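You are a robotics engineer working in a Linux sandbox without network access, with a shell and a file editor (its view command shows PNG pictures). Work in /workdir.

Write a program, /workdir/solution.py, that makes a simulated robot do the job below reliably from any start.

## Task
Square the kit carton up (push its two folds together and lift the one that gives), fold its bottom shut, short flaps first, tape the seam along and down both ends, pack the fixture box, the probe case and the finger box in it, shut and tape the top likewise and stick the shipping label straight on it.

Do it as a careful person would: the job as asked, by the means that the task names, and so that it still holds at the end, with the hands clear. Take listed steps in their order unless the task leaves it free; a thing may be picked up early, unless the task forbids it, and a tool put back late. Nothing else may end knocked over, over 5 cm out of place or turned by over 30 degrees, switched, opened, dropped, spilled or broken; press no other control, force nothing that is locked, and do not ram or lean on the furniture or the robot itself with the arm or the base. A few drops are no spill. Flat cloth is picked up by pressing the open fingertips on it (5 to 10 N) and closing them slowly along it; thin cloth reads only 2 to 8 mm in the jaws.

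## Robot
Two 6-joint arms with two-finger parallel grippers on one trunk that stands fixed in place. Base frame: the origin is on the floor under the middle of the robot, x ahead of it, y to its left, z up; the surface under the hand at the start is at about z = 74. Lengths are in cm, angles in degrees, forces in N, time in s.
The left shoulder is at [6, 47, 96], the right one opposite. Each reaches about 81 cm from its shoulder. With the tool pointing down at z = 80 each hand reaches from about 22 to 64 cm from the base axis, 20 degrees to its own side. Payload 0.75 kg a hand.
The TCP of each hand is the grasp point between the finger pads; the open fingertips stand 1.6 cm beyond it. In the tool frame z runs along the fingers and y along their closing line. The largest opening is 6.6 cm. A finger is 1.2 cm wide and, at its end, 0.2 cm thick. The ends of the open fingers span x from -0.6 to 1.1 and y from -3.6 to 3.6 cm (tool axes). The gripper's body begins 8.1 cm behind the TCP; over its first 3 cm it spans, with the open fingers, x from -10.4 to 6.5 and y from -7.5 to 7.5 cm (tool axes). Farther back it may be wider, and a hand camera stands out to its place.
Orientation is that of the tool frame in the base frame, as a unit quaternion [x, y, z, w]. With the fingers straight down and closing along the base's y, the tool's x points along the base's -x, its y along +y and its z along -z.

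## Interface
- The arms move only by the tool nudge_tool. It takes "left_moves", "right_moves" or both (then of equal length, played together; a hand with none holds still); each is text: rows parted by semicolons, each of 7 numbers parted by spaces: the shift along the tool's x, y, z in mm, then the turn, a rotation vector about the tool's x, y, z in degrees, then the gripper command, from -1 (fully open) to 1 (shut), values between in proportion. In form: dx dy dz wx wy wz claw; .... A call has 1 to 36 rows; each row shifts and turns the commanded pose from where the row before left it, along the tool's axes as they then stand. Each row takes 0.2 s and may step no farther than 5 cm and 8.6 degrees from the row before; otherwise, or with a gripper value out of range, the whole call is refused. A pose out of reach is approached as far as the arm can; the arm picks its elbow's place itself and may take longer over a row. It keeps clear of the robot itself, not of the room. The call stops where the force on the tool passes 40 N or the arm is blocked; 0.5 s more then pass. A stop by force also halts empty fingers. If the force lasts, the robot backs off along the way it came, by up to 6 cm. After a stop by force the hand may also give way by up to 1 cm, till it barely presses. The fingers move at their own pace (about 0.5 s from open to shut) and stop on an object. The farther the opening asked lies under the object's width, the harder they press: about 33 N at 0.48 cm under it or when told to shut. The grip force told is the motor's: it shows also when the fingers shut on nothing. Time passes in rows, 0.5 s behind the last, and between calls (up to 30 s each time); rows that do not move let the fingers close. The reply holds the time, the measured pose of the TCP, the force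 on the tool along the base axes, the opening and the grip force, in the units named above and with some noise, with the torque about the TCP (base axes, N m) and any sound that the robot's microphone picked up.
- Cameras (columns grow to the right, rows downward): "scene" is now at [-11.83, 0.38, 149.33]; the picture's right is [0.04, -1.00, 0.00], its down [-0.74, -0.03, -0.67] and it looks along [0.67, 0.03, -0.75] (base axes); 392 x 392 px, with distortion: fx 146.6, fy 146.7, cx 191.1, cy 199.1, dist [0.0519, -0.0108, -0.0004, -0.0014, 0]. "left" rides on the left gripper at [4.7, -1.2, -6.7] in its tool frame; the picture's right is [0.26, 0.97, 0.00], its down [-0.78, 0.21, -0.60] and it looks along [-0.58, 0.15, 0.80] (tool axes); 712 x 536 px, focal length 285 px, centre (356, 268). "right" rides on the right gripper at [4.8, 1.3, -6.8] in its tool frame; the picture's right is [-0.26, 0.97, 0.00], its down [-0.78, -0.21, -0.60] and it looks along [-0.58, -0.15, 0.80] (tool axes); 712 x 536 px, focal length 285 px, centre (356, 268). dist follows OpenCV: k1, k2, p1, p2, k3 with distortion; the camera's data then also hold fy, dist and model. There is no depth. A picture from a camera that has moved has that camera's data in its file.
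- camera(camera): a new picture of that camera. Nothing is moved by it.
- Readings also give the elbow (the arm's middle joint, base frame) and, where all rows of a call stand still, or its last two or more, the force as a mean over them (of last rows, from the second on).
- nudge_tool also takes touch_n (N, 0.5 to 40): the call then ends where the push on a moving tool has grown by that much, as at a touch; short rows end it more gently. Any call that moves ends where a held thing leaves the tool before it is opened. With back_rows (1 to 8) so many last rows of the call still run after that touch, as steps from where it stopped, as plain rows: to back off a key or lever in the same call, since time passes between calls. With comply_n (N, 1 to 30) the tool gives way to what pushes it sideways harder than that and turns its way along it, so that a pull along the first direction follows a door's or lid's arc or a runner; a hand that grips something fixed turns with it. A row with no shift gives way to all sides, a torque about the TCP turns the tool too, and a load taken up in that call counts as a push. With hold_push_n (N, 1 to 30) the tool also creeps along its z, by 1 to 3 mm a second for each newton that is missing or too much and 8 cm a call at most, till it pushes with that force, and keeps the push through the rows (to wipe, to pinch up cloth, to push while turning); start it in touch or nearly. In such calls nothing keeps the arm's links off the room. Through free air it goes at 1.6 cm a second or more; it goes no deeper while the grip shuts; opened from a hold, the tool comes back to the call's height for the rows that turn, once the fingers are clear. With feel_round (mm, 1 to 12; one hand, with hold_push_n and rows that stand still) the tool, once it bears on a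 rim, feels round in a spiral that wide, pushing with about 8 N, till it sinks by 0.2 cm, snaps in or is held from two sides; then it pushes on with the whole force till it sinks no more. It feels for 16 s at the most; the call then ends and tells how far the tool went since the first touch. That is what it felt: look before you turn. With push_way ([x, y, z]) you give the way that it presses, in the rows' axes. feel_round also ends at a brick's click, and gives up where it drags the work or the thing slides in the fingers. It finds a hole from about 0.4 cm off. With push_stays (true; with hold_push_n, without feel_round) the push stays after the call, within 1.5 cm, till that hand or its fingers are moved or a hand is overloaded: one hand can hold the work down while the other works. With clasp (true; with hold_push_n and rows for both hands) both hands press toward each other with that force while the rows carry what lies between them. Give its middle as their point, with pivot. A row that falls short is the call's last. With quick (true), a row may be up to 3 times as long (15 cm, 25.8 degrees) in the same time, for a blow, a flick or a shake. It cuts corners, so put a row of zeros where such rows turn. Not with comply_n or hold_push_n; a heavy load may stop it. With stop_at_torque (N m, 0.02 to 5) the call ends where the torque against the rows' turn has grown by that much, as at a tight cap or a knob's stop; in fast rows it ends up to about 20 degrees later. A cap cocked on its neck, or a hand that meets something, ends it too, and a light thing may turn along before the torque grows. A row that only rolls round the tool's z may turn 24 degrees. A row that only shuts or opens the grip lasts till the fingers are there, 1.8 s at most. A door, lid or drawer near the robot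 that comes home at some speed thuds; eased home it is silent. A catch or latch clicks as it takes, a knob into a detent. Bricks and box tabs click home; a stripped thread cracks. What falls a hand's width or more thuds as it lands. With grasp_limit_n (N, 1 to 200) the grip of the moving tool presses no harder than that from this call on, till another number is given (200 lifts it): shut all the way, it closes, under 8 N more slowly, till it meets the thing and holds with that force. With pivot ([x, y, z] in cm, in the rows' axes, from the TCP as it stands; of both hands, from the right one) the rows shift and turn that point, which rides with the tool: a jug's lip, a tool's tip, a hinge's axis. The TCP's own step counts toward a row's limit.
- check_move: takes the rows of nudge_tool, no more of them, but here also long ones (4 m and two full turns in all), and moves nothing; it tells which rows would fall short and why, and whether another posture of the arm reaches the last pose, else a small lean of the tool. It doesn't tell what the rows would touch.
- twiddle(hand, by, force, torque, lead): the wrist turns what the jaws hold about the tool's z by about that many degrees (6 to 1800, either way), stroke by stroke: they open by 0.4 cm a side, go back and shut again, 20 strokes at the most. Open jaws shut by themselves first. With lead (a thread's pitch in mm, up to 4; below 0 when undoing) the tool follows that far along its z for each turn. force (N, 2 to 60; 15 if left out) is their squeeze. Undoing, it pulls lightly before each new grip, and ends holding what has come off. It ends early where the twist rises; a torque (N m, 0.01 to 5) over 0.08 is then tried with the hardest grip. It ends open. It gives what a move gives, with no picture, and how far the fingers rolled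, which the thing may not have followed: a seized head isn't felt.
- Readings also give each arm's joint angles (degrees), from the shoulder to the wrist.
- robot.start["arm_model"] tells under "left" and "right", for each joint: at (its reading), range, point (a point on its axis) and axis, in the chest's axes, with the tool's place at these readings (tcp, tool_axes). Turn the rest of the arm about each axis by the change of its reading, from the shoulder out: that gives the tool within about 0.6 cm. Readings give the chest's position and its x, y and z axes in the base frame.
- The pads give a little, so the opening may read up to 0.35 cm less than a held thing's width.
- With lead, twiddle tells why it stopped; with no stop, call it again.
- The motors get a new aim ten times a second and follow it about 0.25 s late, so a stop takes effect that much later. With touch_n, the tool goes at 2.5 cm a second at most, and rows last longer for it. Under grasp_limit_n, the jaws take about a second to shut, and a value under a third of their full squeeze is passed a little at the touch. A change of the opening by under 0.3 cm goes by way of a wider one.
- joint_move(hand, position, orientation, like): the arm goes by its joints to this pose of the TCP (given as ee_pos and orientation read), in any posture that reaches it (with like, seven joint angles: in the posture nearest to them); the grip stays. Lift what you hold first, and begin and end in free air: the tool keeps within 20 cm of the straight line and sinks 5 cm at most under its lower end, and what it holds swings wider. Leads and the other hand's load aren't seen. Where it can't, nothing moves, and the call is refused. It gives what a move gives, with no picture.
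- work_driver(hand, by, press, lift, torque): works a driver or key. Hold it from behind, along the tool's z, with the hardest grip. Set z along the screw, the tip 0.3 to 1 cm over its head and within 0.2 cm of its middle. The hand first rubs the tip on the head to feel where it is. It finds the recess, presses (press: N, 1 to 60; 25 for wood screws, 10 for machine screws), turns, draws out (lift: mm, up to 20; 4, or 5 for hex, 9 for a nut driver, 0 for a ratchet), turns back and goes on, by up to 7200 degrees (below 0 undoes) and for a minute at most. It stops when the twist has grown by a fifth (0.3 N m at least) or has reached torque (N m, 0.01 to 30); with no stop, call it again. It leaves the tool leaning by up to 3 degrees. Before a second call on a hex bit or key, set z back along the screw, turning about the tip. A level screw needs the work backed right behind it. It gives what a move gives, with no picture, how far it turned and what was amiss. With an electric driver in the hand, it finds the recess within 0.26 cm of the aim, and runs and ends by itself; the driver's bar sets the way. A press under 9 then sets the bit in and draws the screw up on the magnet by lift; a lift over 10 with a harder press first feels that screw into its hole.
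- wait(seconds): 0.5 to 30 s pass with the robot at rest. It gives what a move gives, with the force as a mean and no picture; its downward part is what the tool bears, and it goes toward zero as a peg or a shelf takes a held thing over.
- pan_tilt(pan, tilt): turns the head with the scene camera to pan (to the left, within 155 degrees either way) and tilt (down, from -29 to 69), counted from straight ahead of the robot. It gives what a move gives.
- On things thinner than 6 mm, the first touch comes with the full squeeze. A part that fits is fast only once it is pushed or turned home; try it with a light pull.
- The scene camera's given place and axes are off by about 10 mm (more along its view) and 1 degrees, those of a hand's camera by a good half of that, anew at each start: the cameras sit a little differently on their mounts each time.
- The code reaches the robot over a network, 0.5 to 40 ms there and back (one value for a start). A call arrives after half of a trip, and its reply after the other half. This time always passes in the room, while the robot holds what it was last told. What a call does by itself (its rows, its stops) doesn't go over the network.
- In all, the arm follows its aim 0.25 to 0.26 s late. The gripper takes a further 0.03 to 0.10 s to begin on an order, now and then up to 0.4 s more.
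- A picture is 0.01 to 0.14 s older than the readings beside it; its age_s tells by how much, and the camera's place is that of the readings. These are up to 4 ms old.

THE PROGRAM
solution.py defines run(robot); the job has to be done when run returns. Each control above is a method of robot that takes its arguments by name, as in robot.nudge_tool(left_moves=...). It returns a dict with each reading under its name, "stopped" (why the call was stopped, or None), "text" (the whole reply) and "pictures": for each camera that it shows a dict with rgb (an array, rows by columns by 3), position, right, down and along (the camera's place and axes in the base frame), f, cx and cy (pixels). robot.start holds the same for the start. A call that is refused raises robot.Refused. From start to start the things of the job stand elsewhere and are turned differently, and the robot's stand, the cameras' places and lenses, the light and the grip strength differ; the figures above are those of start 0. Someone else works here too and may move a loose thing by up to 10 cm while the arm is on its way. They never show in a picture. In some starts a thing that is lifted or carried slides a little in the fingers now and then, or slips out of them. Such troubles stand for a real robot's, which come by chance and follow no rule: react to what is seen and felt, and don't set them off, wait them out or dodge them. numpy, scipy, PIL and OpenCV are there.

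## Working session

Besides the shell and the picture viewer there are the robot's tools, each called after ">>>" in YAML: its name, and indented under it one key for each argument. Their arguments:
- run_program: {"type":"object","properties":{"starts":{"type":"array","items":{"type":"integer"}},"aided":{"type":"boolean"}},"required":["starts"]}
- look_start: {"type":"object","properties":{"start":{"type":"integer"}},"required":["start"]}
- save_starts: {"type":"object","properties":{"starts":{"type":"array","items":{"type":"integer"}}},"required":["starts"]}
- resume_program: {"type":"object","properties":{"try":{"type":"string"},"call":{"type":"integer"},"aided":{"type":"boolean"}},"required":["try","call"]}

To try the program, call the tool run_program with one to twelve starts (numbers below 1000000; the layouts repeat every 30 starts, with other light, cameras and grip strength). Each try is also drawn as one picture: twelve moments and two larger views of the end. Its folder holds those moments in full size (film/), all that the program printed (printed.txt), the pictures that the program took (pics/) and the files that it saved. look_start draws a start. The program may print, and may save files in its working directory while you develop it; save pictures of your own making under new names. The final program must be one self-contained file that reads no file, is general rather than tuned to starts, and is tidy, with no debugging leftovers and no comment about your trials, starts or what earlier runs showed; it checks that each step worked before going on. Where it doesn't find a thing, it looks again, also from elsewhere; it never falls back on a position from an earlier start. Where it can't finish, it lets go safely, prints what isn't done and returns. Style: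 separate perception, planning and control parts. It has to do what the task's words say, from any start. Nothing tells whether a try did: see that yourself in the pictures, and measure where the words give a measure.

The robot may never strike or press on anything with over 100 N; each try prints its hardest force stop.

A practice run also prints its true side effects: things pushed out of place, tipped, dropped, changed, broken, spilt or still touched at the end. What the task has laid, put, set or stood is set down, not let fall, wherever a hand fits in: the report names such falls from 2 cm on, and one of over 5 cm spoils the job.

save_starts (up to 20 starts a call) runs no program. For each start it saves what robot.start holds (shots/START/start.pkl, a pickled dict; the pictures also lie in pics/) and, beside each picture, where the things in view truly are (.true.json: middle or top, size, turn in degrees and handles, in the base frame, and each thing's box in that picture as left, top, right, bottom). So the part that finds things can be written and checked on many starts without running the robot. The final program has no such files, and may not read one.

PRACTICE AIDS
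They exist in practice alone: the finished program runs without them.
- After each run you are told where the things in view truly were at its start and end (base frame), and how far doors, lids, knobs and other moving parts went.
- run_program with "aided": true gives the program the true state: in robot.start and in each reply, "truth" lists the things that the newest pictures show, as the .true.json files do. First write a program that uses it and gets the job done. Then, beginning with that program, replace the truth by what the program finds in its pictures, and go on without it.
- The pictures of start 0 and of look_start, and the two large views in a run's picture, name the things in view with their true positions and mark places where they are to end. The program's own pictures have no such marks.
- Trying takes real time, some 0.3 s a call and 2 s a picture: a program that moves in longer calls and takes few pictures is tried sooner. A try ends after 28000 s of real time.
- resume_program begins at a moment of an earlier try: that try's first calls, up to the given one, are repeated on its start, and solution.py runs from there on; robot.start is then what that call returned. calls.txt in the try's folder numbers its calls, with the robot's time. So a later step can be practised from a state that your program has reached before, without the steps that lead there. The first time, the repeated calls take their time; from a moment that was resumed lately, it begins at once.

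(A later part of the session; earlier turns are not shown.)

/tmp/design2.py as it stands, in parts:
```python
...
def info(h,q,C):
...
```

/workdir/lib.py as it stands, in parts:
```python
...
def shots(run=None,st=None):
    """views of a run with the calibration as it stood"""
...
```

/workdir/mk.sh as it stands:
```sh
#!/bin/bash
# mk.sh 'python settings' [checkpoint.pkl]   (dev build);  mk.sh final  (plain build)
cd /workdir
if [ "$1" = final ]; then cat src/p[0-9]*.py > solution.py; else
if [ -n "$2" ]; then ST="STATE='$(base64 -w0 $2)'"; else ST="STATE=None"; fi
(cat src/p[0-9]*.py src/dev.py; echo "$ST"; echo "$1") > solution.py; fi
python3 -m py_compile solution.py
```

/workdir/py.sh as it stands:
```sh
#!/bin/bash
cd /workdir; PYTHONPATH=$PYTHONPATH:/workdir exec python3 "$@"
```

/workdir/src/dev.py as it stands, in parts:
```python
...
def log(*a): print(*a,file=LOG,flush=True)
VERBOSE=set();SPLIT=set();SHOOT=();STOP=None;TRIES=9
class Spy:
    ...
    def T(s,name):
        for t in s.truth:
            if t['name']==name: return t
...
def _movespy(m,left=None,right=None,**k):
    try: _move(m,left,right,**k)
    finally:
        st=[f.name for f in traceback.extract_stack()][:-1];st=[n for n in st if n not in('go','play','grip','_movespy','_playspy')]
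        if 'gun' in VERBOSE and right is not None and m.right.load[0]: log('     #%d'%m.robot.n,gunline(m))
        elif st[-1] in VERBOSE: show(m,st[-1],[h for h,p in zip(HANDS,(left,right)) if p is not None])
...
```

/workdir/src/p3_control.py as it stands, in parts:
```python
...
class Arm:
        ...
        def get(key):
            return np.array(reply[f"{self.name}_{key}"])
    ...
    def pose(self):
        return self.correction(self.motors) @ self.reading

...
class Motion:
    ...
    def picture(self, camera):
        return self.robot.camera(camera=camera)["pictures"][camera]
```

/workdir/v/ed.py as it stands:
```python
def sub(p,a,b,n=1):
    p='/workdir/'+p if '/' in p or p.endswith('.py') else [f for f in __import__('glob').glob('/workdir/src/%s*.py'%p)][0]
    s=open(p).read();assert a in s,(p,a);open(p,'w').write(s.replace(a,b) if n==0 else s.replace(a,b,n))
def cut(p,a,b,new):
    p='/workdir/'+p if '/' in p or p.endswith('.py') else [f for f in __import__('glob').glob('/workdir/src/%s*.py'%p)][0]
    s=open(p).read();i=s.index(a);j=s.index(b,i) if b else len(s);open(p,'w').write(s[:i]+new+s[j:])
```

View /workdir/v/a.png

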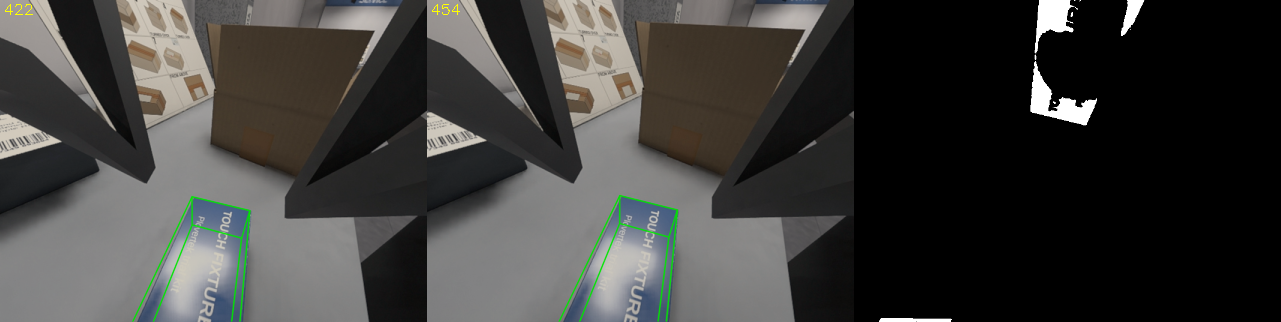

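```bash
cd /workdir; sed -n '/STEP 8/,$p' runs/082_start9/log.txt | cut -c1-175 | grep -v " fit " | head -48; echo; sed -n '/STEP 10/,/STEP 11/p' runs/082_start5/log.txt | cut -c1-175 | head -12
```

```text
STEP 8 pack the probe case call 275 t=552
  #285 see probe case scene 0.70 [48.  25.1 75.4] 12 t0 | ([46.9, 24.7, 76.1], -169.0, 90)
  #290 see probe case hand 0.49 [48.3 25.7 75.4] 12 t0 | ([46.9, 24.7, 76.1], -169.0, 90)
  #290 see probe case hand 0.64 [47.3 24.6 76.1] 12 t0 | ([46.9, 24.7, 76.1], -169.0, 90)
  #296 see probe case hand 0.52 [47.3 25.4 76.1] 11 t0 | ([46.9, 24.7, 76.1], -169.0, 90)
  #296 see probe case hand 0.40 [48.8 25.4 76.1] 40 t0 | ([46.9, 24.7, 76.1], -169.0, 90)
FAIL the probe case lay on its side, and had to be tipped over first
     #310 l p[45.5 28.1 80.5] e[-0.1 0. -0.2] 1d F[ 4 0 -5] w3.8 r p[ 29.8 -30. 101.9] e[-0.4 0.1 0. ] 1d F[0 1 0] w6.5 | bb=90 bt=-15 fb=90 ft=-15 lb=90 lw=88
STEP 8 pack the probe case call 321 t=616
  inside probe case 0.00 [-8.1 -6.7  2.2] 56 | true (array([ 9.1, 26. ,  2.1]), -165.0, 90)
  inside probe case 0.00 [-9.4 -7.9  2.2] 56 | true (array([ 9.1, 26. ,  2.1]), -165.0, 90)
  #357 see probe case scene 0.68 [48.6 23.3 75.4] 12 t0 | ([47.4, 23.0, 76.1], -169.0, 90)
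  #361 see probe case hand 0.48 [48.8 24.  75.4] 12 t0 | ([47.4, 23.0, 76.1], -169.0, 90)
  #361 see probe case hand 0.62 [47.8 22.9 76.1] 12 t0 | ([47.4, 23.0, 76.1], -169.0, 90)
  #368 see probe case hand 0.52 [47.9 23.7 76.1] 12 t0 | ([47.4, 23.0, 76.1], -169.0, 90)
  #368 see probe case hand 0.51 [47.9 23.7 76.1] 11 t0 | ([47.4, 23.0, 76.1], -169.0, 90)
FAIL the probe case lay on its side, and had to be tipped over first
     #384 l p[45.6 28. 80.7] e[-0. 0. 0.] 1d F[ 2 -1 -5] w3.7 r p[ 30.1 -29.8 102.5] e[-0.1 0.3 0.6] 1d F[ 1 0 -1] w6.5 | bb=90 bt=-15 fb=90 ft=-15 lb=90 lw=88
STEP 8 pack the probe case call 396 t=716
  inside probe case 0.00 [-8.1 -6.7  2.2] 56 | true (array([ 9.4, 25.5,  2.1]), -165.0, 90)
  inside probe case 0.00 [-9.4 -7.9  2.2] 56 | true (array([ 9.4, 25.5,  2.1]), -165.0, 90)
  #432 see probe case scene 0.69 [48.9 22.7 75.4] 12 t0 | ([47.7, 22.4, 76.1], -169.0, 90)
  #436 see probe case hand 0.47 [49.2 23.5 75.4] 12 t0 | ([47.7, 22.4, 76.1], -169.0, 90)
  #436 see probe case hand 0.62 [48.2 22.4 76.1] 12 t0 | ([47.7, 22.4, 76.1], -169.0, 90)
  #440 see probe case hand 0.52 [48.1 23.1 76.1] 11 t0 | ([47.7, 22.4, 76.1], -169.0, 90)
  #440 see probe case hand 0.52 [48.1 23.1 76.1] 11 t0 | ([47.7, 22.4, 76.1], -169.0, 90)
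FAIL the probe case isn't in the jaws
     #444 l p[47.7 22.5 78.8] e[-0.2 0.2 -0.3] 1d F[-1 0 -4] w0.0 r p[ 30.3 -30.1 102.4] e[0.1 0. 0.5] 1d F[ 1 1 -1] w6.5 | bb=90 fb=90 ft=-15 lb=90 lw=88 [36.6 -2.4 79.2]
STEP 8 pack the probe case call 455 t=793
  inside probe case 0.14 [ 6.3 13.3  2.2] -83 | true (array([ 9.2, 18.2,  2.1]), -164.0, 90)
  inside probe case 0.00 [-9.4 -7.9  2.2] 56 | true (array([ 9.2, 18.2,  2.1]), -164.0, 90)
  #487 see probe case scene 0.69 [48.3 15.1 75.4] 3 t0 | ([47.0, 15.2, 76.1], -168.0, 90)
  #494 see probe case hand 0.49 [47.6 15.3 75.4] 12 t0 | ([47.0, 15.2, 76.1], -168.0, 90)
  #494 see probe case hand 0.55 [47.3 15.2 76.1] 11 t0 | ([47.0, 15.2, 76.1], -168.0, 90)
  #500 see probe case hand 0.42 [46.5 15.3 75.4] 12 t0 | ([47.0, 15.2, 76.1], -168.0, 90)
  #500 see probe case hand 0.47 [47.5 14.3 75.4] 12 t0 | ([47.0, 15.2, 76.1], -168.0, 90)
FAIL the probe case has been moved
     #500 l p[50.7 16. 85.3] e[-0.1 -0.1 -0.1] 0d F[0 0 2] w6.6 r p[ 30.2 -30.3 101.5] e[-0. -0.3 -0.4] 1d F[0 0 1] w6.5 | bb=90 fb=90 ft=-15 lb=90 lw=88 [36.6 -2.4 79.2]
STEP 8 pack the probe case call 511 t=874
  inside probe case 0.15 [ 7.5 13.7  2.2] -68 | true (array([ 9.2, 18.2,  2.1]), -164.0, 90)
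  inside probe case 0.00 [-9.4 -7.9  2.2] 56 | true (array([ 9.2, 18.2,  2.1]), -164.0, 90)
  #545 see probe case scene 0.70 [48.4 15.1 75.4] 4 t0 | ([47.0, 15.2, 76.1], -168.0, 90)
  #549 see probe case hand 0.50 [47.7 15.3 75.4] 13 t0 | ([47.0, 15.2, 76.1], -168.0, 90)
  #549 see probe case hand 0.55 [47.4 15.2 76.1] 11 t0 | ([47.0, 15.2, 76.1], -168.0, 90)
  #555 see probe case hand 0.39 [47.3 15.5 75.4] 14 t0 | ([47.0, 15.2, 76.1], -168.0, 90)
  #555 see probe case hand 0.47 [47.4 14.3 75.4] 12 t0 | ([47.0, 15.2, 76.1], -168.0, 90)
FAIL the probe case has been moved
     #555 l p[50.9 16.2 85.3] e[ 0. 0. -0.1] 0d F[-9 7 0] w6.6 r p[ 30.2 -30.3 101.5] e[ 0. -0.2 -0.4] 1d F[-1 0 1] w6.5 | bb=90 fb=90 ft=-15 lb=90 lw=88 [36.6 -2.4 79.2]

STEP 10 pack the fixture box call 398 t=692
  #411 see fixture box scene 0.80 [45.8 29.5 76.2] -85 t0 | ([46.4, 29.7, 76.2], 93.0, 0)
  #417 see fixture box hand 0.73 [46.4 29.5 76.2] -86 t0 | ([46.4, 29.7, 76.2], 93.0, 0)
  #421 see fixture box hand 0.49 [46.6 29.5 76.2] -87 t0 | ([46.4, 29.7, 76.2], 93.0, 0)
  #421 see fixture box hand 0.47 [46.6 29.6 76.2] -86 t0 | ([46.4, 29.7, 76.2], 93.0, 0)
FAIL the fixture box isn't in the jaws
     #425 l p[46.2 29.1 79.5] e[-0.3 0.1 -0.2] 1d F[-1 1 -4] w0.0 r p[ 30.3 -30.1 102.7] e[0.1 0. 0.6] 1d F[ 1 1 -1] w6.6 | bb=90 bt=-15 fb=90 ft=-15 lb=90 lw=88
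  #437 fit 2 0.93 (36.9 -2.2) -3.4 t3 sh89 [88 89 92 92] [-14 -16 1 -1] | bb=90 bt=-15 ft=-15 lb=90 lw=88 rb=90 [36.7 -2.1 79.2]
STEP 10 pack the fixture box call 437 t=752
  #447 see fixture box scene 0.82 [47.5 20.4 76.2] -84 t0 | ([47.8, 20.7, 76.2], 93.0, 0)
  #452 see fixture box hand 0.72 [47.9 20.6 76.2] -86 t0 | ([47.8, 20.7, 76.2], 93.0, 0)
  #457 see fixture box hand 0.51 [47.9 20.5 76.2] -86 t0 | ([47.8, 20.7, 76.2], 93.0, 0)
```

```bash
cd /workdir; sed -n '/STEP 4/,/STEP 5/p' runs/082_start6/log.txt | cut -c1-175; echo;  sed -n '/STEP 4/,/STEP 5/p' runs/082_start8/log.txt | cut -c1-175 | head -24; echo; sed -n '/STEP 12/,$p' runs/082_start2/log.txt | cut -c1-175 | sed -n 5,42p
```

```text
STEP 4 shut and tape the bottom call 110 t=222
  #115 fit 1 0.98 scene [-0.29 -0.  ]
  #123 fit 1 0.87 (37.9 -10.2) 52.4 t1 sh88 [90 90 92 92] [-2 1 2 -1] | bb=90 bt=3 fb=90 ft=-2 lb=94 lw=88 rb=92 [ 37.6 -10.1  87.7]
  #128 see tape gun scene 0.36 [ 59.1 -46.6  76.9] 16 t0 | None
  #133 see tape gun hand 0.35 [ 60.4 -46.8  76.9] 16 t0 | None
  #137 see tape gun hand 0.65 [ 60.2 -46.9  76.9] 16 t0 | None
  #141 see tape gun hand 0.68 [ 60.1 -46.8  76.9] 16 t0 | ([60.2, -46.6, 76.9], 16.0, 0)
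  #146 see tape gun hand 0.72 [ 60.4 -46.9  76.9] 15 t0 | ([60.2, -46.6, 76.9], 16.0, 0)
  #146 see tape gun hand 0.72 [ 60.4 -46.9  76.9] 15 t0 | ([60.2, -46.6, 76.9], 16.0, 0)
  held [-0.16  0.    0.03] [-0.    0.14  0.  ]
  #156 see tape gun hand 0.80 [ 55.9 -24.1 114.9] 140 t90 | ([56.3, -24.3, 109.8], 139.0, 91)
  CK t call 156 grip 24.2
   #158 ! heard: rip
   #159 ! heard: rip, rip
   #161 ! heard: rip, rip
   #162 ! heard: snap
   AUDIT #165 arms 2.5 apart
   AUDIT #176 arms 2.3 apart
  #197 fit 2 0.56 (38.0 -0.8) 50.5 t1 sh86 [90 90 92 91] [-1 1 2 -1] | bb=90 fb=90 ft=-1 lb=93 lt=1 lw=88 rb=92 [32.6  3.3 87.6]
  #205 fit 1 0.00 scene [0. 0.]
  #211 fit 2 0.27 (33.7 -5.4) 49.9 t1 sh88 [53 47 93 92] [-2 -1 1 -1] | bb=90 fb=90 ft=-1 lb=93 lt=1 lw=88 rb=92 [32.6  3.3 87.6]
  #216 fit 1 0.00 scene [-0.  0.]
  #221 fit 2 0.20 (36.8 -9.4) 49.4 t1 sh87 [53 52 92 92] [-2 1 1 -1] | bb=90 fb=90 ft=-1 lb=93 lt=1 lw=88 rb=92 [32.6  3.3 87.6]
  #229 fit 1 0.00 scene [-0.  0.]
FAIL the carton doesn't look as it should
     #229 l p[ 30.2 30.2 101.9] e[ 0. 0.1 -0. ] 1d F[ 5 -2 3] w6.6 r p[ 30.2 -30.2 102.4] e[ 0.1 -0.1 0.3] 0d F[ 0 0 -4] w6.6 | bb=90 fb=90 ft=-1 lb=93 lt=1 lw=88 rb=92 [32.6 
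  #244 fit 2 0.94 (33.0 3.3) 50.3 t1 sh88 [90 89 92 92] [-1 1 2 0] | bb=90 fb=90 ft=-1 lb=93 lt=1 lw=88 rb=92 [32.6  3.3 87.6]
STEP 4 shut and tape the bottom call 244 t=469
  #249 fit 1 0.88 scene [-0.11 -0.02]
  #261 fit 2 0.99 (37.4 -10.5) 52.8 t1 sh88 [90 88 92 92] [-1 1 2 0] | bb=90 bt=1 fb=90 lb=93 lt=1 lw=88 rb=92 [ 37.  -10.4  87.6]
  #265 fit 1 0.93 scene [-0.14 -0.05]
  #274 fit 1 0.95 (36.8 -11.7) 52.0 t1 sh88 [90 90 92 92] [7 1 3 0] | bb=90 bt=-5 fb=90 ft=7 lb=93 lt=1 lw=88 rb=92 [ 36.5 -11.6  87.6]
  #280 see tape gun scene 0.36 [ 60.  -46.7  76.9] 15 t0 | None
  #286 see tape gun hand 0.34 [ 61.  -46.8  76.9] 14 t0 | None
  #291 see tape gun hand 0.63 [ 60.7 -46.8  76.9] 14 t0 | None
  #295 see tape gun hand 0.69 [ 60.7 -46.8  76.9] 14 t0 | ([60.7, -46.6, 76.9], 14.0, 0)
  #300 see tape gun hand 0.71 [ 60.9 -46.9  76.9] 14 t0 | ([60.7, -46.6, 76.9], 14.0, 0)
  #300 see tape gun hand 0.71 [ 60.9 -46.9  76.9] 14 t0 | ([60.7, -46.6, 76.9], 14.0, 0)
  held [-0.33 -0.   -0.02] [0. 0. 0.]
  #310 see tape gun hand 0.80 [ 54.9 -25.6 115. ] 141 t90 | ([55.2, -25.8, 109.6], 138.0, 91)
  CK t call 310 grip 24.3
   #316 ! heard: rip
   #317 ! heard: rip, rip
   #319 ! heard: rip, rip, rip, rip
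   #323 ! heard: rip, rip, rip, rip
   #325 ! heard: rip
   #326 ! heard: rip, rip
   #328 ! heard: snap
   AUDIT #329 arms 2.2 apart
  #348 fit 2 0.97 (37.4 -11.3) 51.8 t1 sh88 [90 89 92 92] [2 0 2 1] | bb=90 fb=90 ft=2 lb=92 lt=1 lw=88 rb=92 [ 37.  -11.2  87.6]
  tape [1. 1. 1.]
STEP 5 set the carton straight call 348 t=680

STEP 4 shut and tape the bottom call 115 t=232
  #123 fit 1 0.96 scene [-0.19  0.01]
  #131 fit 1 0.95 (38.1 -10.1) 52.1 t1 sh87 [90 90 92 92] [-1 1 1 1] | bb=90 bt=3 fb=90 ft=-1 lb=95 lw=88 rb=92 [ 38.  -10.   87.7]
  #135 see tape gun scene 0.45 [ 53.6 -41.5  76.9] 4 t0 | None
  #139 see tape gun hand 0.71 [ 54.  -41.6  76.9] 5 t0 | ([53.9, -41.4, 76.9], 5.0, 0)
   AUDIT #141 right margin 3 at [   5.   19.   90.   -0.   71. -173.] step 6
   AUDIT #142 right margin 3 at [   5.   29.   98.   -0.   53. -173.] step 3
  #143 see tape gun hand 0.74 [ 54.5 -41.7  76.9] 4 t0 | ([53.9, -41.4, 76.9], 5.0, 0)
  #143 see tape gun hand 0.73 [ 54.5 -41.7  76.9] 4 t0 | ([53.9, -41.4, 76.9], 5.0, 0)
   AUDIT #144 right margin 3 at [   5.   29.   98.   -0.   53. -173.] step 1
   AUDIT #147 right margin 3 at [   5.   34.   99.   -0.   47. -173.] step 2
   AUDIT #149 right margin 3 at [   5.    4.   75.   -1.   97. -173.] step 4
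   AUDIT #150 right margin 3 at [   5.    3.   69.   -0.  106. -173.] step 3
  held [ 0.25  0.   -0.46] [-0.    1.84  0.  ]
  #156 see tape gun hand 0.76 [ 56.2 -23.9 114.9] 130 t92 | ([56.8, -24.2, 110.0], 126.0, 93)
  CK t call 156 grip 29.4
   #159 ! heard: rip
   #160 ! heard: rip, rip
   #162 ! heard: rip
   #166 ! heard: snap
   AUDIT #181 right margin 3 at [   5.    3.   69.   -0.  106. -173.] step 3
   AUDIT #182 right margin 3 at [   5.    3.   74.   -1.   99. -173.] step 4
   AUDIT #184 right margin 4 at [   5.   32.  102.   -0.   46. -173.] step 1
   AUDIT #186 right margin 4 at [   5.   23.  100.   -0.   57. -173.] step 2

  #485 fit 1 0.94 (38.1 -10.1) 49.0 t3 sh88 [89 88 92 92] [91 90 92 92] | bb=90 bt=90 fb=90 ft=90 lt=92 lw=88 rb=90 rt=92 [ 38.3 -10.1  79.2]
  #489 see tape gun scene 0.76 [ 50.5 -38.4  76.9] 34 t0 | ([51.0, -38.5, 76.9], 32.0, 0)
  #494 see tape gun hand 0.67 [ 50.8 -38.4  76.9] 32 t0 | ([51.0, -38.5, 76.9], 32.0, 0)
  #502 see tape gun hand 0.73 [ 51.3 -38.3  76.9] 32 t0 | ([51.0, -38.5, 76.9], 32.0, 0)
  #502 see tape gun hand 0.71 [ 51.3 -38.2  76.9] 32 t0 | ([51.0, -38.5, 76.9], 32.0, 0)
  held [-0.32 -0.    0.09] [-0.   -0.23  0.  ]
  #515 see tape gun hand 0.76 [ 55.1 -25.1 106.8] 139 t90 | ([55.8, -25.7, 101.6], 136.0, 91)
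  CK t call 515 grip 24.9
   #518 ! heard: rip
   #519 ! heard: rip, rip
   #521 ! heard: rip, rip, rip, rip
   AUDIT #523 left margin 9 at [ 59.  24. 104.  31.   9. -34.] step 47
   AUDIT #525 arms 2.2 apart
   #525 ! heard: rip, rip, rip, rip
   #527 ! heard: rip
   #528 ! heard: rip, snap, rip
   #530 ! heard: snap
   AUDIT #531 arms 2.0 apart
   #536 ! stopped in row 14 (right hand): the held thing left the tool; the commanded pose is now the measured one
FAIL a move was stopped (stopped in row 14 (right hand): the held thing left the tool; the commanded pose is now the measured one)
     #536 l p[40.1 -2.6 90.3] e[ 0.1 -0.2 0.4] 1d F[ 2 -2 1] w0.0 r p[ 52. -39.6 90.8] e[0. 0. 0.] 0d F[ 0 0 -4] w0.0 | bt=90 ft=90 lt=92 lw=88 [38.  -9.8 79.2]
  #549 fit 2 0.92 (37.8 -9.9) 48.2 t3 sh87 [89 88 92 92] [91 90 92 92] | bt=90 ft=90 lt=92 lw=88 rt=92 [38.  -9.8 79.2]
STEP 12 shut and tape the top call 549 t=979
  #553 fit 1 0.73 scene [-0.07  0.05]
  #558 fit 1 0.70 (38.3 -10.8) 48.5 t3 sh88 [89 88 92 92] [90 90 92 92] | bt=90 ft=90 lt=92 lw=88 rt=92 [ 38.4 -10.6  79.2]
  #564 see tape gun scene 0.31 [ 43.1 -23.8  76.9] 32 t0 | ([40.8, -30.8, 76.7], 24.0, 176)
  #568 see tape gun hand 0.31 [ 40.6 -31.   76.9] -1 t0 | ([40.8, -30.8, 76.7], 24.0, 176)
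  #572 see tape gun hand 0.08 [ 46.8 -19.4  76.9] 83 t0 | ([40.8, -30.8, 76.7], 24.0, 176)
  #579 see tape gun hand 0.02 [ 48.3 -18.   76.9] 82 t0 | ([40.8, -30.8, 76.7], 24.0, 176)
  #587 see tape gun hand 0.29 [ 41.4 -30.5  76.9] -1 t0 | ([40.8, -30.8, 76.7], 23.0, 176)
  #592 see tape gun hand 0.29 [ 40.8 -31.3  76.9] 4 t0 | ([40.8, -30.8, 76.7], 23.0, 176)
  #596 see tape gun hand 0.01 [ 48.9 -28.2  76.9] 56 t0 | ([40.8, -30.9, 76.7], 23.0, 176)
FAIL the tape gun isn't to be found
     #596 l p[30.3 -3.1 86.2] e[-0.2 0.6 -0. ] 1d F[-5 11 29] w6.5 r p[ 42.2 -14.8 103.2] e[-0. -0.1 -0. ] 0d F[-1 0 3] w6.6 | bt=90 ft=90 lt=92 lw=88 rt=92 [ 38.5 -10.8  79.2
  #608 fit 2 0.94 (37.8 -10.5) 47.2 t3 sh88 [89 88 92 92] [90 89 92 92] | bt=90 ft=90 lt=92 lw=88 rt=92 [ 38.  -10.4  79.2]
STEP 12 shut and tape the top call 608 t=1059
  #613 fit 1 0.77 scene [-0.04  0.05]
  #618 fit 1 0.74 (38.2 -11.4) 47.0 t3 sh88 [89 88 92 92] [90 90 92 92] | bt=90 ft=90 lt=92 lw=88 rt=92 [ 38.4 -11.1  79.2]
```

```bash
cd /workdir; cat > t1.py <<'E'
from lib import *
V=shots('runs/082_start9');last=None
for v in V:
    t=v.T.get('probe case')
    if t and (t['centre'],t['tilt'])!=last:
        last=(t['centre'],t['tilt']);print(v.n,v.info['by'],t['centre'],t['yaw'],t['tilt'])
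E
./py.sh t1.py; grep STEP runs/082_start9/log.txt | head -9; cat src/p5_carton.py
```

```text
4 ['g', 'survey'] [46.7, 25.4, 75.4] -162.0 0
78 ['square', 'locate_carton'] [46.9, 24.7, 76.1] -169.0 90
320 ['attempt', 'locate_carton'] [47.4, 23.0, 76.1] -169.0 90
395 ['attempt', 'locate_carton'] [47.7, 22.4, 76.1] -169.0 90
454 ['attempt', 'locate_carton'] [47.0, 15.2, 76.1] -168.0 90
STEP 0 find the carton call 0 t=0
STEP 1 square the carton up call 38 t=81
STEP 2 stand it bottom up call 78 t=152
STEP 3 fold the bottom's short flaps call 102 t=198
STEP 4 shut and tape the bottom call 118 t=235
STEP 5 set the carton straight call 200 t=424
STEP 6 turn it over call 217 t=449
STEP 7 spread its flaps call 261 t=534
STEP 8 pack the probe case call 275 t=552
# ======================================================================================
# Planning: handling the carton
# ======================================================================================

WORK_PLACE = on_table(45, -6)
PACKING_PLACE = on_table(37, -2)
TURNING_PLACES = {1: WORK_PLACE, 2: on_table(40, -3), 3: PACKING_PLACE}  # where each quarter turn ends
TAPING_PLACE = on_table(37, -11, 50)
LABELLING_PLACE = on_table(41, -6, 15)
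# Where the hands clasp the ends (x, z from their middle), and their roll and dip, for each quarter turn
CLASPS = {1: (-1.2, 1.2, -45, 33), 2: (-1.2, 1.2, -45, 33), 3: (-2.7, 3.8, -65, 33)}
HEEL, TOE = np.array([0.6, 0, 1.6]), np.array([-0.6, 0, 1.6])  # the fingertips' edges on and off the camera's side
KNUCKLE = np.array([-0.75, 0, 1.1])  # on the fingers' edge, a little above the toe
HELD_LENGTH = HALF_LENGTH + CARD


def square_up(m, carton, ready):
    """Squeezes the carton's two folds together, so that the right one rises, and carries it to the work place."""
    def hands(angle, force, place, dip=74, lift=0):
        low = np.array([0, HALF_LENGTH, CARD])
        high = low + rot(X, -lift) @ [0, -2 * HALF_LENGTH - 2 * HALF_WIDTH * cos(angle), 2 * HALF_WIDTH * sin(angle)]
        way = place[:3, :3] @ unit(high - low)
        brace = np.interp(angle, [0, 20, 40], [4, 3, 0]) + max(0, force - 15)  # the table's friction backs the left hand
        fold = low + [0, 1.2 * sin(dip) + angle / 90 * CARD, np.interp(angle, [20, 40], [-CARD, -0.1])]
        left = place @ tip_at(fold, pointing(-90, dip), HEEL)
        right = place @ tip_at(high + 0.3 * Z, pointing(90, np.interp(angle, [20, 90], [78, 92])), KNUCKLE)
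        return (left, min(force, 15) * way * [1, 1, 0] - brace * Z), (right, -force * way)
    first = FLAT if carton.shear < 6 else min(carton.shear, 45)
    floor = carton.place @ frame(HALF_WIDTH * cos(carton.shear) * Y)  # under the wall that lies on the table
    (left, _), (right, _), along = *hands(first, 0, floor), floor[:3, 1]
    for arm in m.arms.values():
        m.set_opening(arm, OPEN_WIDTH)
    m.travel(22, left=shifted(left, 2 * (Z - along)), right=shifted(right, 2 * (Z + along)))  # clear of things beside it
    ready()
    m.move(shifted(left, 2 * Z + 0.8 * along), shifted(right, 2 * Z - along), step=0.8)
    m.move((shifted(left, 0.6 * along), -3 * Z), shifted(right, -0.6 * along), step=0.5)
    m.move(*hands(first, 10, floor), step=0.3)
    for angle, force in ((FLAT, 22), (6, 22), (12, 20), (20, 16), (30, 12), (45, 7)):
        if angle >= first:
            m.move(*hands(angle, force, floor), step=0.3 if angle < 25 else 0.8, turn=3)
    m.play(hands(45, 4, floor, 74, 2), hands(50, 4, WORK_PLACE, 40, 2),
           *[hands(angle, 3, WORK_PLACE, 38, 1) for angle in (65, 80, 90)], step=0.8, turn=3)


def lock_square(m):
    """Holds the squared carton down and starts a short flap, whose edges then keep the walls from springing back."""
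    def finger(angle, gap=0.0):
        turn = rot(Z, -angle)
        point = [-SHORT_HINGE, -HALF_LENGTH, HALF_WIDTH] + turn @ [-5.5, -0.6 - gap, 0]
        return WORK_PLACE @ tip_at(point, pointing(70, 25)), turn @ (3 * Y * (gap == 0))
    left, right = m.left, m.right
    m.go(right, (about(apply(right.goal, KNUCKLE), X, -20) @ right.goal, right.push), step=0.5, turn=3)
    m.go(right, (right.goal, Y - 10 * Z), rest=1)
    press = WORK_PLACE @ tip_at([0, 7.5, 2 * (HALF_WIDTH + CARD) - 0.2], pointing(-90, 50), HEEL)
    m.go(left, [shifted(left.goal, [0, 2, 3]), shifted(left.goal, [0, 4, 20]), shifted(press, 2 * Z)], step=2)
    m.go(left, (press, -14 * Z), step=0.5, rest=1)
    m.go(right, shifted(right.goal, [0, -2, 4]), step=1)
    fold = [finger(0, 2)] + [finger(angle) for angle in range(0, 81, 10)]
    m.set_opening(right, 0)
    m.travel(22, right=[finger(0, 4)] + fold)
    m.go(right, fold, step=0.8)
    m.go(right, [finger(40, 1), finger(10, 5)], step=1.5)
    m.go(left, shifted(left.goal, 3 * Z), step=1)
    return Carton(WORK_PLACE, LYING, 84, (0, 0, 0, 43))


def carry(m, carton, place, tips, ready):
    """Clasps the carton by its ends and sets it down at a place, tipped away from the robot by a quarter turn or none."""
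    def hands(share, gap=0.0, lift=0.0):
        angle = 90 * share
        height = carton.middle * cos(angle) + moved.middle * sin(angle) if tips else carton.middle
        middle = shifted(between(carton.place, place, share), (height + lift) * Z)
        body = middle @ frame(R=rot(Y, tips * angle))
        return [(body @ tip_at([x, side * (HELD_LENGTH + gap), z], rot(Y, roll) @ pointing(-90 * side, dip), TOE),
                 -side * middle[:3, 1] * (8 if gap == 0 else 0)) for side in (1, -1)]
    moved = replace(carton, place=place, turns=carton.turns + tips)
    x, z, roll, dip = CLASPS[moved.turns] if tips else (0, 2.5, 0, 68 if carton.upper[2] > 45 else 55)
    stages = [hands(0, 2), hands(0, 0.5), hands(0), hands(0)] + [hands(k / 10, lift=1.5) for k in range(11)]
    stages += [hands(1, lift=0.25), hands(1, 0.3), hands(1, 2)]
    m.set_opening(m.left, 0)
    m.set_opening(m.right, OPEN_WIDTH)
    m.travel(carton.middle + 12, left=[stage[0] for stage in stages], right=[stage[1] for stage in stages])
    ready()
    m.play(*stages[1:4], step=0.6)
    m.play(*stages[4:-3], step=1.5, turn=4)
    m.play(*stages[-3:], step=0.5)
    return moved


def spread_flaps(m, carton, ready):
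    """Bends the upper long flaps outward, out of the hands' way."""
    def hands(angle, radius=6.3, gap=0.0, moment=0.0):
        stage = []
        for side in (1, -1):
            turn = rot(Y, side * angle)
            point = [side * HALF_WIDTH, 0, carton.middle + LONG_HINGE] + turn @ [-side * (0.5 + gap), 0, radius]
            stage.append((carton.place @ tip_at(point, pointing(-80 * side, 56)),
                          carton.place[:3, :3] @ turn @ X * side * moment / radius))
        return stage
    stages = [hands(0, 11, 2), hands(0, gap=2), hands(0, moment=10)] + [hands(angle, moment=40) for angle in (12, 25, 40)]
    stages += [hands(20), hands(10, gap=1.5), hands(0, 11, 2)]
    for arm in m.arms.values():
        m.set_opening(arm, 0)
    m.travel(carton.lid + 13, left=[stage[0] for stage in stages], right=[stage[1] for stage in stages])
    ready()
    m.play(*stages[1:6], step=0.8)
    m.play(*stages[6:], step=1.5)
    return carton.folded(-14, 0)


def fold_short_flaps(m, carton, ready):
    """Bends the upper short flaps right in, so that they spring back no farther than level, and carries the carton on.

    The walls wedge the bent flaps; a squeeze toward the carton's two sharp corners frees them.
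    """
    def outside(lean, depth, gap=0.0, force=0.0, down=0.0, skew=0.0, at=carton.place):
        return [(at @ tip_at([side * skew, side * (HELD_LENGTH + gap), hinge - depth],
                             rot(X, -side * lean) @ pointing(0, 90), [0, side * OPEN_WIDTH / 2, 1.6]),
                 at[:3, :3] @ [-side * force * skew / HALF_LENGTH, -side * force, -down]) for side in (1, -1)]

    def inside(lean, force):
        return [(carton.place @ tip_at([0, side * (HALF_LENGTH - CARD), hinge],
                                       rot(X, -side * lean) @ pointing(0, 90), [0, -side * OPEN_WIDTH / 2, -3.4]),
                 side * force * carton.place[:3, 1]) for side in (1, -1)]
    hinge, target, corner = carton.middle + SHORT_HINGE, TAPING_PLACE, 2.5 * (carton.turns - 2)
    bend = [outside(45, 1.5, 6.5), outside(45, 1.5, 2, 6), outside(45, 1.5, 0, 10), outside(30, 1.8, 0, 5, 3),
            outside(30, 5.8, 0.3, 0, 5), inside(22, 7), inside(14, 10)]
    for arm in m.arms.values():
        m.set_opening(arm, OPEN_WIDTH)
    m.travel(hinge + FLAP + 5, left=[stage[0] for stage in bend], right=[stage[1] for stage in bend])
    ready()
    m.play(*bend[1:], step=0.8, turn=3)
    bent = all(np.linalg.norm(arm.off_goal()) < 2.5 for arm in m.arms.values())
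    m.play(inside(22, 0), outside(30, 5.8, 1.2), outside(30, 1, 1.2), outside(35, 1.3, 1.2, skew=corner), step=1.5)
    if not bent:
        raise Failure("a short flap would not bend in")
    m.play(*[outside(35, 1.3, 0, force, 1, corner) for force in (3, 6, 10)], step=0.4, rest=2)
    m.play(outside(30, 1.5, 0, 5, skew=corner), outside(30, 1.3, 0, 5, skew=corner, at=target), step=0.8, turn=3)
    m.play(outside(30, 1.5, 0.5, skew=corner, at=target), outside(35, 1.5, 2, skew=corner, at=target),
           outside(35, -3, 6, at=target), step=1, turn=3)
    return replace(carton, place=target).folded(np.mean(carton.upper[:2]), 92)


def fold_long_flaps(m, carton, ready):
    """The right hand folds the near long flap; the left backs the carton, folds the far one and then holds both."""
    def on_flap(side, angle, radius, y, gap, moment):
        turn = rot(Y, -side * angle)
        force = (gap == 0) * np.interp(angle, [0, 12, 90], [0.2, 0.8, 1]) * moment / radius
        point = [side * HALF_WIDTH, y, carton.middle + LONG_HINGE] + turn @ [side * (CARD + gap), 0, radius]
        return point, place[:3, :3] @ turn @ X * -side * force

    def near(angle, gap=0.0, moment=45):
        point, force = on_flap(-1, max(angle, near_rest), 6.3, -0.5, gap, moment)
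        return place @ tip_at(point, pointing(0, 50), TOE if angle < 50 else HEEL), force

    def far(angle, gap=0.0, moment=50, radius=5.4, y=9, dip=50):
        point, force = on_flap(1, max(angle, far_rest), radius, y, gap, moment)
        return place @ tip_at(point, pointing(-90, dip), HEEL + [0, OPEN_WIDTH / 2, 0]), force

    def backing(angle, gap=0.0):
        return far(angle, gap, 45, 6.3, 1.5, 46)
    place, (near_rest, far_rest) = carton.place, carton.upper[:2]
    for arm in m.arms.values():
        m.set_opening(arm, OPEN_WIDTH)
    if far_rest > 35:  # both have been down before, and the left hand's two fingers press them home
        hold, force = far(90, moment=85)
        m.travel(carton.lid + 15, left=[shifted(hold, 8 * Z), hold])
        ready()
        m.go(m.left, [shifted(hold, 5 * Z), (shifted(hold, 3 * Z), force), (hold, 1.3 * force), (hold, force)], step=0.6, rest=1)
        return carton.folded(90, 92)
    m.travel(carton.lid + 15, left=[backing(far_rest, 3.5), backing(14), far(far_rest, 1), far(45), far(90)],
             right=[near(near_rest, 2), near(45), near(90)])
    ready()
    angles = ((near_rest, far_rest), (near_rest + 12, far_rest + 8), (25, 14), (35, 14), (45, 12), (55, 8), (70, 3))
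    m.play(*[(backing(b), near(a)) for a, b in angles], (backing(0, 1), near(80)), (backing(far_rest / 2, 2), near(90)), step=0.7)
    m.move(far(far_rest / 2, 1), near(90, moment=80), step=1.5)
    m.go(m.left, [far(angle) for angle in range(0, 91, 10)] + [far(90, moment=85)], step=0.7, rest=1)
    shut = all(arm.off_goal()[2] < 1.2 for arm in m.arms.values())
    m.go(m.right, [shifted(m.right.goal, 3 * Z), shifted(m.right.goal, place[:3, :3] @ [-2, -6, 8])], step=1.5)
    if not shut:
        raise Failure("a long flap would not go down")
    return carton.folded(90, 92)
```

```bash
cd /workdir; cat src/p6_tape.py; sed -n 1,74p src/p2_things.py
```

```text
# ======================================================================================
# Planning: taping
# ======================================================================================

GUN_PINCH = frame(GUN_HOLD + 0.3 * Z, pointing(0, 90, 180))  # the hand on the lying gun
NOSE, SWIVEL_POINT = np.array([15.0, -4.0, -2.9]), GUN_HOLD - 0.7 * Z
GUN_GRIP = about(SWIVEL_POINT, Y, -54) @ GUN_PINCH  # with the handle's end against the palm
NOSE_CREEP = 1.2  # how far the gun slides ahead as its handle is lowered
GUN_GIVE = 0.075  # degrees by which the gun yields in the jaws for each N cm
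TAB = 4.4  # how far down the ends the roller goes
END_PRESS = 5.7


def swivel_path(gun):
    """Hand poses that raise the gun's handle while its nose rests on the table.

    Pinched lightly, the handle swivels in along the fingers, where it can't pry them open.
    """
    return [gun @ about(NOSE, Y, 0.7 * angle) @ about(SWIVEL_POINT, Y, -angle) @ GUN_PINCH
            for angle in range(0, 61, 10)]


def hoisted(arm, gun, carton):
    """The hand's pose with the gun drawn in toward the shoulder and hanging higher than the carton."""
    x, y = arm.shoulder[:2] + 37 * unit(apply(gun, GUN_HOLD)[:2] - arm.shoulder[:2])
    return frame([x, y, TABLE + carton.lid + 22], gun[:3, :3] @ pointing(0, 88, 180))


def gun_axes(tilt):
    """The gun nose down over the seam; at a tilt under 90 its handle leans ahead."""
    return rot(X, tilt - 90) @ np.array([-Z, -Y, -X]).T


def gun_hand(carton, grip, y, z, tilt, force=np.zeros(3)):
    """The hand's pose with the roller's axle at y along the seam and z over the lid, pressing with a force."""
    gun = carton.place @ tip_at([0, y, carton.lid + z], gun_axes(tilt), ROLLER)
    return gun @ about(GUN_HOLD, Z, GUN_GIVE * np.cross(ROLLER - GUN_HOLD, force @ gun[:3, :3])[2]) @ grip


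def grasp_gun(m, gun, carton, ready):
    """Pinches the handle, which turns the gun as far as the wrist's range asks for. Gives the gun's new pose."""
    def margin(pose):
        return min(3, *(arm.margin(arm.postures(hand)[0]) for hand in [*swivel_path(pose), hoisted(arm, pose, carton)]))
    arm = m.right
    turns = sorted(range(-20, 10), key=lambda turn: max(-turn, 3 * turn))  # rather away from the leaflet
    gun = max((gun @ about(GUN_HOLD, Z, turn) for turn in turns), key=margin)
    m.set_opening(arm, 5)
    m.travel(RIM, right=[shifted(gun @ GUN_PINCH, 4 * Z), *swivel_path(gun)])
    ready()
    m.go(arm, gun @ GUN_PINCH, step=0.7)
    m.settle(arm)
    m.grip(arm, 0)
    if not 1.5 < arm.width < 2.8:
        raise Failure("the tape gun's handle isn't in the jaws")
    return gun


def raise_gun(m, gun, carton):
    """Lifts the gripped gun and holds it nose down before the carton's right end."""
    arm = m.right
    m.grip(arm, 0, grasp_limit_n=8)
    m.go(arm, swivel_path(gun)[1:], step=1.2)
    m.grip(arm, 0, grasp_limit_n=200)
    arm.load = np.r_[GUN_WEIGHT, apply(inv(GUN_GRIP), GUN_MASS_CENTRE)]
    arm.contact = apply(inv(GUN_GRIP), ROLLER)
    m.go(arm, hoisted(arm, gun, carton), step=2, turn=4)
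    m.go(arm, arm.swing_to(arm.postures(gun_hand(carton, GUN_GRIP, -16, 4, 100))[0]), step=2, turn=5)
    m.settle(arm)


def return_gun(m, gun, carton):
    """Lays the gun back as it was raised."""
    arm = m.right
    path = swivel_path(gun @ frame(-NOSE_CREEP * X))
    m.go(arm, arm.swing_to(arm.postures(hoisted(arm, gun, carton))[0]), step=2, turn=5)
    m.go(arm, [shifted(path[-1], 3 * Z), path[-1]], step=1.5, turn=3)
    arm.unload()
    m.grip(arm, 0, grasp_limit_n=8)
    m.go(arm, path[-2::-1], step=1)
    m.grip(arm, 5, grasp_limit_n=200)
    m.go(arm, shifted(arm.goal, 8 * Z), step=1.5)


def lay_tape(m, carton, grip):
    """Rolls the tape up the right end, along the seam and down the left end, and tips the blade in to cut it.

    On the ends the roller presses only a little harder than the tape needs to take, or the gun would twist in the jaws.
    """
    def at(y, z, slope, tilt, press, pull=1.0, gap=0.0):
        normal, ahead = np.array([0, sin(slope), cos(slope)]), np.array([0, cos(slope), -sin(slope)])
        _, y, z = [0, y, z] + (ROLLER_RADIUS + gap) * normal
        force = carton.place[:3, :3] @ (pull * ahead - press * normal)
        return gun_hand(carton, grip, y, z, tilt, force), force

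    def until_heard(sound, values, waypoint):
        m.heard.clear()
        for value in values:
            m.go(right, waypoint(value), step=0.4, turn=3, rest=2)
            if sound in m.heard:
                return value
        return None
    left, right, end = m.left, m.right, HELD_LENGTH
    m.go(right, at(-end, -TAB, -90, 113, 0, 0, 1.5), step=1.5)
    m.settle(right)
    m.go(right, at(-end, -TAB, -90, 113, END_PRESS, 0), step=0.4, rest=3)
    m.go(right, at(-end, -1, -90, 113, END_PRESS, 0.5), step=0.3, turn=3, rest=1)
    m.go(right, [at(-end, -0.6, -90, 112, 1), at(-end, 0, -90, 108, 0, gap=0.6),
                 at(-end, ROLLER_RADIUS + 0.6, -90, 100, 0, gap=0.2), at(0.8 - end, 0, 0, 95, 0, gap=0.6)], step=0.5, turn=3)
    m.go(right, [at(1 - end, 0, 0, 92, 7), at(0, 0, 0, 90, 8)], step=0.5, turn=3)
    aside = carton.place @ tip_at([6.5, 3, carton.lid], pointing(-137, 40), HEEL)  # out of the gun's way
    m.go(left, shifted(left.goal, 2.5 * Z), step=1)
    m.set_opening(left, 0)
    m.go(left, [shifted(aside, 2.5 * Z + 6 * carton.place[:3, 1]), shifted(aside, 2.5 * Z)], step=1.5)
    m.go(left, (aside, -16 * Z), step=0.6, rest=1)
    m.go(right, [at(end - 3, 0, 0, 85, 8), at(end - 1.5, 0, 0, 83, 6), at(end, 0, 0, 80, 1), at(end + 2, 0, 0, 70, 0)],
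         step=0.5, turn=3)
    m.go(right, [at(end, -0.8, 90, 42, 0, gap=0.8), at(end, -1.2, 90, 36, END_PRESS)], step=0.5, turn=3, rest=3)
    m.go(right, at(end, 0.2 - TAB, 90, 37, END_PRESS), step=0.4, turn=3)
    tilt = until_heard("snap", range(44, 69, 4), lambda tilt: at(
        end, 0.5 - TAB, 90, tilt, END_PRESS, 0, max(0, (gun_axes(tilt) @ (ROLLER - BLADE))[1] - ROLLER_RADIUS)))
    m.go(right, [at(end, 1 - TAB, 90, tilt or 68, 0, 0, 1.2), at(end, 4, 90, 70, 0, 0, 1.5)], step=1)
    m.go(right, gun_hand(carton, grip, -12, 5, 90), step=2)
    m.go(left, shifted(left.goal, 4 * Z), step=1)


# ======================================================================================
# The things: their measures and shapes
# ======================================================================================

TABLE = 74.0
DECK = (frame([0, 0, 78]), (19, 70, 6))  # the block that the arms stand on: its pose and half sizes
HALF_LENGTH, HALF_WIDTH, CARD, FLAP = 12.0, 8.5, 0.35, 8.5  # the carton's inside, its card and its flaps
LONG_HINGE, SHORT_HINGE = 5.07, 4.7  # from the walls' middle
RIM = 2 * LONG_HINGE + CARD / 2 + FLAP  # the height of the open upright carton
FLOOR = 0.8  # of the upright carton, over the table
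FLAT, SQUARE = 2.0, 88.0  # angles between the carton's walls
LYING, BOTTOM_UP, UPRIGHT = 0, 1, 3  # quarter turns from lying with the bottom toward the robot

# The tape gun's frame has x toward its nose and z along the roll's axle.
ROLL, ROLL_RADIUS, HALF_TAPE = np.array([3.6, 0.9, 0]), 5.43, 2.4
ROLLER, ROLLER_RADIUS, BLADE = np.array([14.15, -5.1, 0]), 1.2, np.array([12.8, -2.7, 0])
HANDLE, HANDLE_SIZE = np.array([-8.95, -1.65, 0]), np.array([12.7, 2, 3])
GUN_HOLD = np.array([-4.6, -1.65, 0])  # on the handle, next to the roll
GUN_WEIGHT, GUN_MASS_CENTRE = 3.3, np.array([2.0, 0, 0])

# The two faces that meet at each edge of a block
SIDE_A, SIDE_B = np.array([(np.eye(3)[a] * s, np.eye(3)[(a + 1) % 3] * t)
                           for a in range(3) for s in (-1, 1) for t in (-1, 1)]).transpose(1, 0, 2)


def on_table(x, y, heading=0.0):
    return frame([x, y, TABLE], rot(Z, heading))


@dataclass(frozen=True)
class Carton:
    """Where the carton stands and how it is folded."""

    place: np.ndarray  # a frame on the table under its middle, with y along the seam
    turns: int = LYING
    shear: float = FLAT
    bottom: tuple = (0, 0, 0, 0)  # the flaps' angles, counted inward: front, back, left, right
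    top: tuple = (0, 0, 0, 0)

    @property
    def middle(self):
        """The height of the walls' middle over the table."""
        return {BOTTOM_UP: LONG_HINGE + FLAP, UPRIGHT: LONG_HINGE + CARD / 2}.get(self.turns, CARD + HALF_WIDTH * sin(self.shear))

    @property
    def lid(self):
        """The height of the upper flaps when they are shut."""
        return self.middle + LONG_HINGE + CARD / 2

    @property
    def upper(self):
        """The angles of the upper flaps: near, far, left, right."""
        return self.bottom if self.turns == BOTTOM_UP else (self.top[1], self.top[0], *self.top[2:])

    def folded(self, long, short):
        """The carton with its upper flaps at these angles."""
        return replace(self, **{"bottom" if self.turns == BOTTOM_UP else "top": (long, long, short, short)})

    def variants(self):
        """What else a step that was broken off may have left of it."""
        if self.turns == LYING:
            return [Carton(self.place @ frame(HALF_WIDTH * (cos(self.shear) - cos(shear)) * Y), LYING, shear)
                    for shear in (FLAT, 30, 80)]
        return [self.folded(*angles) for angles in ((0, 0), (-5, 92), (53, 92), (90, 92))] * (self.turns in (BOTTOM_UP, UPRIGHT))

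    def changed(self, by):
        """The carton shifted along its x and y, turned, sheared and with its flaps bent by twelve numbers."""
        return Carton(self.place @ frame([by[0], by[1], 0], rot(Z, by[2])), self.turns, self.shear + by[3],
                      tuple(self.bottom + by[4:8]), tuple(self.top + by[8:12]))

    def blocks(self):
        """Its walls and flaps, each as a pose and half sizes."""
        across = HALF_WIDTH * np.array([sin(self.shear), cos(self.shear), 0])
        body = self.place @ frame(self.middle * Z, rot(Y, 90 * (self.turns + 1)))
```

```bash
cd /workdir; cat > e.py <<'E'
from ed import *
sub('src/dev.py','''        if 'gun' in VERBOSE and right''','''        if st[-1] in SNAP:
            for c in SHOOT: m.picture(c)
            t=m.robot.T(WATCH);log('     #%d'%m.robot.n,st[-1],t and (t['centre'],t['yaw'],t['tilt']),*[(a.pose[:3,3].round(1),'w%.1f'%a.width) for a,p in zip((m.left,m.right),(left,right)) if p is not None])
        elif 'gun' in VERBOSE and right''')
sub('src/dev.py','VERBOSE=set();','SNAP=set();WATCH="probe case";VERBOSE=set();')
E
PYTHONPATH=v python3 e.py; ./mk.sh 'SNAP={"square_up"};SPLIT={"square_up"};SHOOT=("scene",);STOP=2' runs/082_start9/ck_1.pkl
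```

```text
(no output)
```

>>> resume_program:
  try: "082_start9"
  call: 38
  aided: true

```text
start 9: the program ran to its end; ended at 154 s after 62 calls; force stops 0; side effects: none; picture: runs/083_start9/film.png
truly, at the start (base frame, cm): kit carton middle [43.0, 8.5, 74.2], turned -90.0 degrees; fixture box middle [34.2, 31.4, 76.2], turned 97.0 degrees; kit carton inside top [38.5, 8.5, 82.8], turned -90.0 degrees; probe case middle [46.7, 25.4, 75.4], turned -162.0 degrees; finger box middle [32.1, -30.0, 75.7], turned -98.0 degrees; shipping label middle [55.8, 38.9, 81.5], turned -90.0 degrees; kit carton back bottom flap middle [33.6, -8.5, 75.2], turned to 0.0 degrees (shut 90.0, open 0.0); kit carton back wall middle [43.0, -8.5, 75.2], turned to 178.0 degrees (shut 90.0, open 0.0); kit carton front bottom flap middle [33.6, 8.5, 74.2], turned to 0.0 degrees (shut 90.0, open 0.0); kit carton left bottom flap middle [34.0, 12.0, 74.9], turned to 0.0 degrees (shut 90.0, open 0.0); label feeder middle [58.4, 38.9, 77.7], turned -90.0 degrees; kit carton left wall middle [43.0, 12.0, 74.9], turned to 2.0 degrees (shut 90.0, open 0.0); kit carton back top flap middle [52.4, -8.5, 75.2], turned to 0.0 degrees (shut 90.0, open 0.0); kit carton front top flap middle [52.4, 8.5, 74.2], turned to 0.0 degrees (shut 90.0, open 0.0); kit carton left top flap middle [52.0, 12.0, 74.9], turned to 0.0 degrees (shut 90.0, open 0.0)
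truly, at the end (base frame, cm): kit carton middle [44.2, -5.0, 74.2], turned -90.0 degrees; fixture box middle [34.2, 31.4, 76.2], turned 97.0 degrees; probe case middle [46.6, 26.0, 75.4], turned -164.0 degrees; finger box middle [32.1, -30.0, 75.7], turned -98.0 degrees; shipping label middle [55.8, 38.9, 81.5], turned -90.0 degrees; kit carton back bottom flap middle [34.8, -7.5, 91.7], turned to -4.8 degrees (shut 90.0, open 0.0); kit carton back wall middle [44.2, -7.6, 91.4], turned to 98.7 degrees (shut 90.0, open 0.0); kit carton right bottom flap middle [36.2, -15.7, 83.1], turned to 40.5 degrees (shut 90.0, open 0.0); kit carton left bottom flap middle [35.2, 5.9, 82.8], turned to 0.0 degrees (shut 90.0, open 0.0); kit carton left wall middle [44.2, 5.9, 82.8], turned to 81.3 degrees (shut 90.0, open 0.0); kit carton right wall middle [44.2, -18.5, 82.7], turned to 81.3 degrees (shut 90.0, open 0.0); kit carton back top flap middle [53.6, -7.6, 91.4], turned to 0.0 degrees (shut 90.0, open 0.0); kit carton left top flap middle [53.2, 5.9, 82.8], turned to 0.0 degrees (shut 90.0, open 0.0); kit carton right top flap middle [53.2, -18.5, 82.7], turned to -0.0 degrees (shut 90.0, open 0.0); kit carton front bottom flap middle [34.8, -5.0, 74.2], turned to 0.3 degrees (shut 90.0, open 0.0); red tape gun middle [53.2, -36.3, 76.9], turned 18.0 degrees
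truly, parts that move: kit carton back bottom flap turns from 90 (shut) to 0 (open) degrees: 0 at the start, -4.8 to 0 on the way, -4.8 at the end; kit carton back wall turns from 90 (shut) to 0 (open) degrees: 178 at the start, 89.8 to 178 on the way, 98.7 at the end; kit carton front bottom flap turns from 90 (shut) to 0 (open) degrees: 0 at the start, 0 to 0.4 on the way, 0.3 at the end; kit carton left bottom flap turns from 90 (shut) to 0 (open) degrees: 0 at the start, 0 to 0 on the way, 0 at the end; kit carton left wall turns from 90 (shut) to 0 (open) degrees: 2 at the start, 2 to 90.2 on the way, 81.3 at the end; kit carton back top flap turns from 90 (shut) to 0 (open) degrees: 0 at the start, 0 to 0 on the way, 0 at the end; kit carton front top flap turns from 90 (shut) to 0 (open) degrees: 0 at the start, 0 to 0.2 on the way, 0.2 at the end; kit carton left top flap turns from 90 (shut) to 0 (open) degrees: 0 at the start, 0 to 0 on the way, 0 at the end
```

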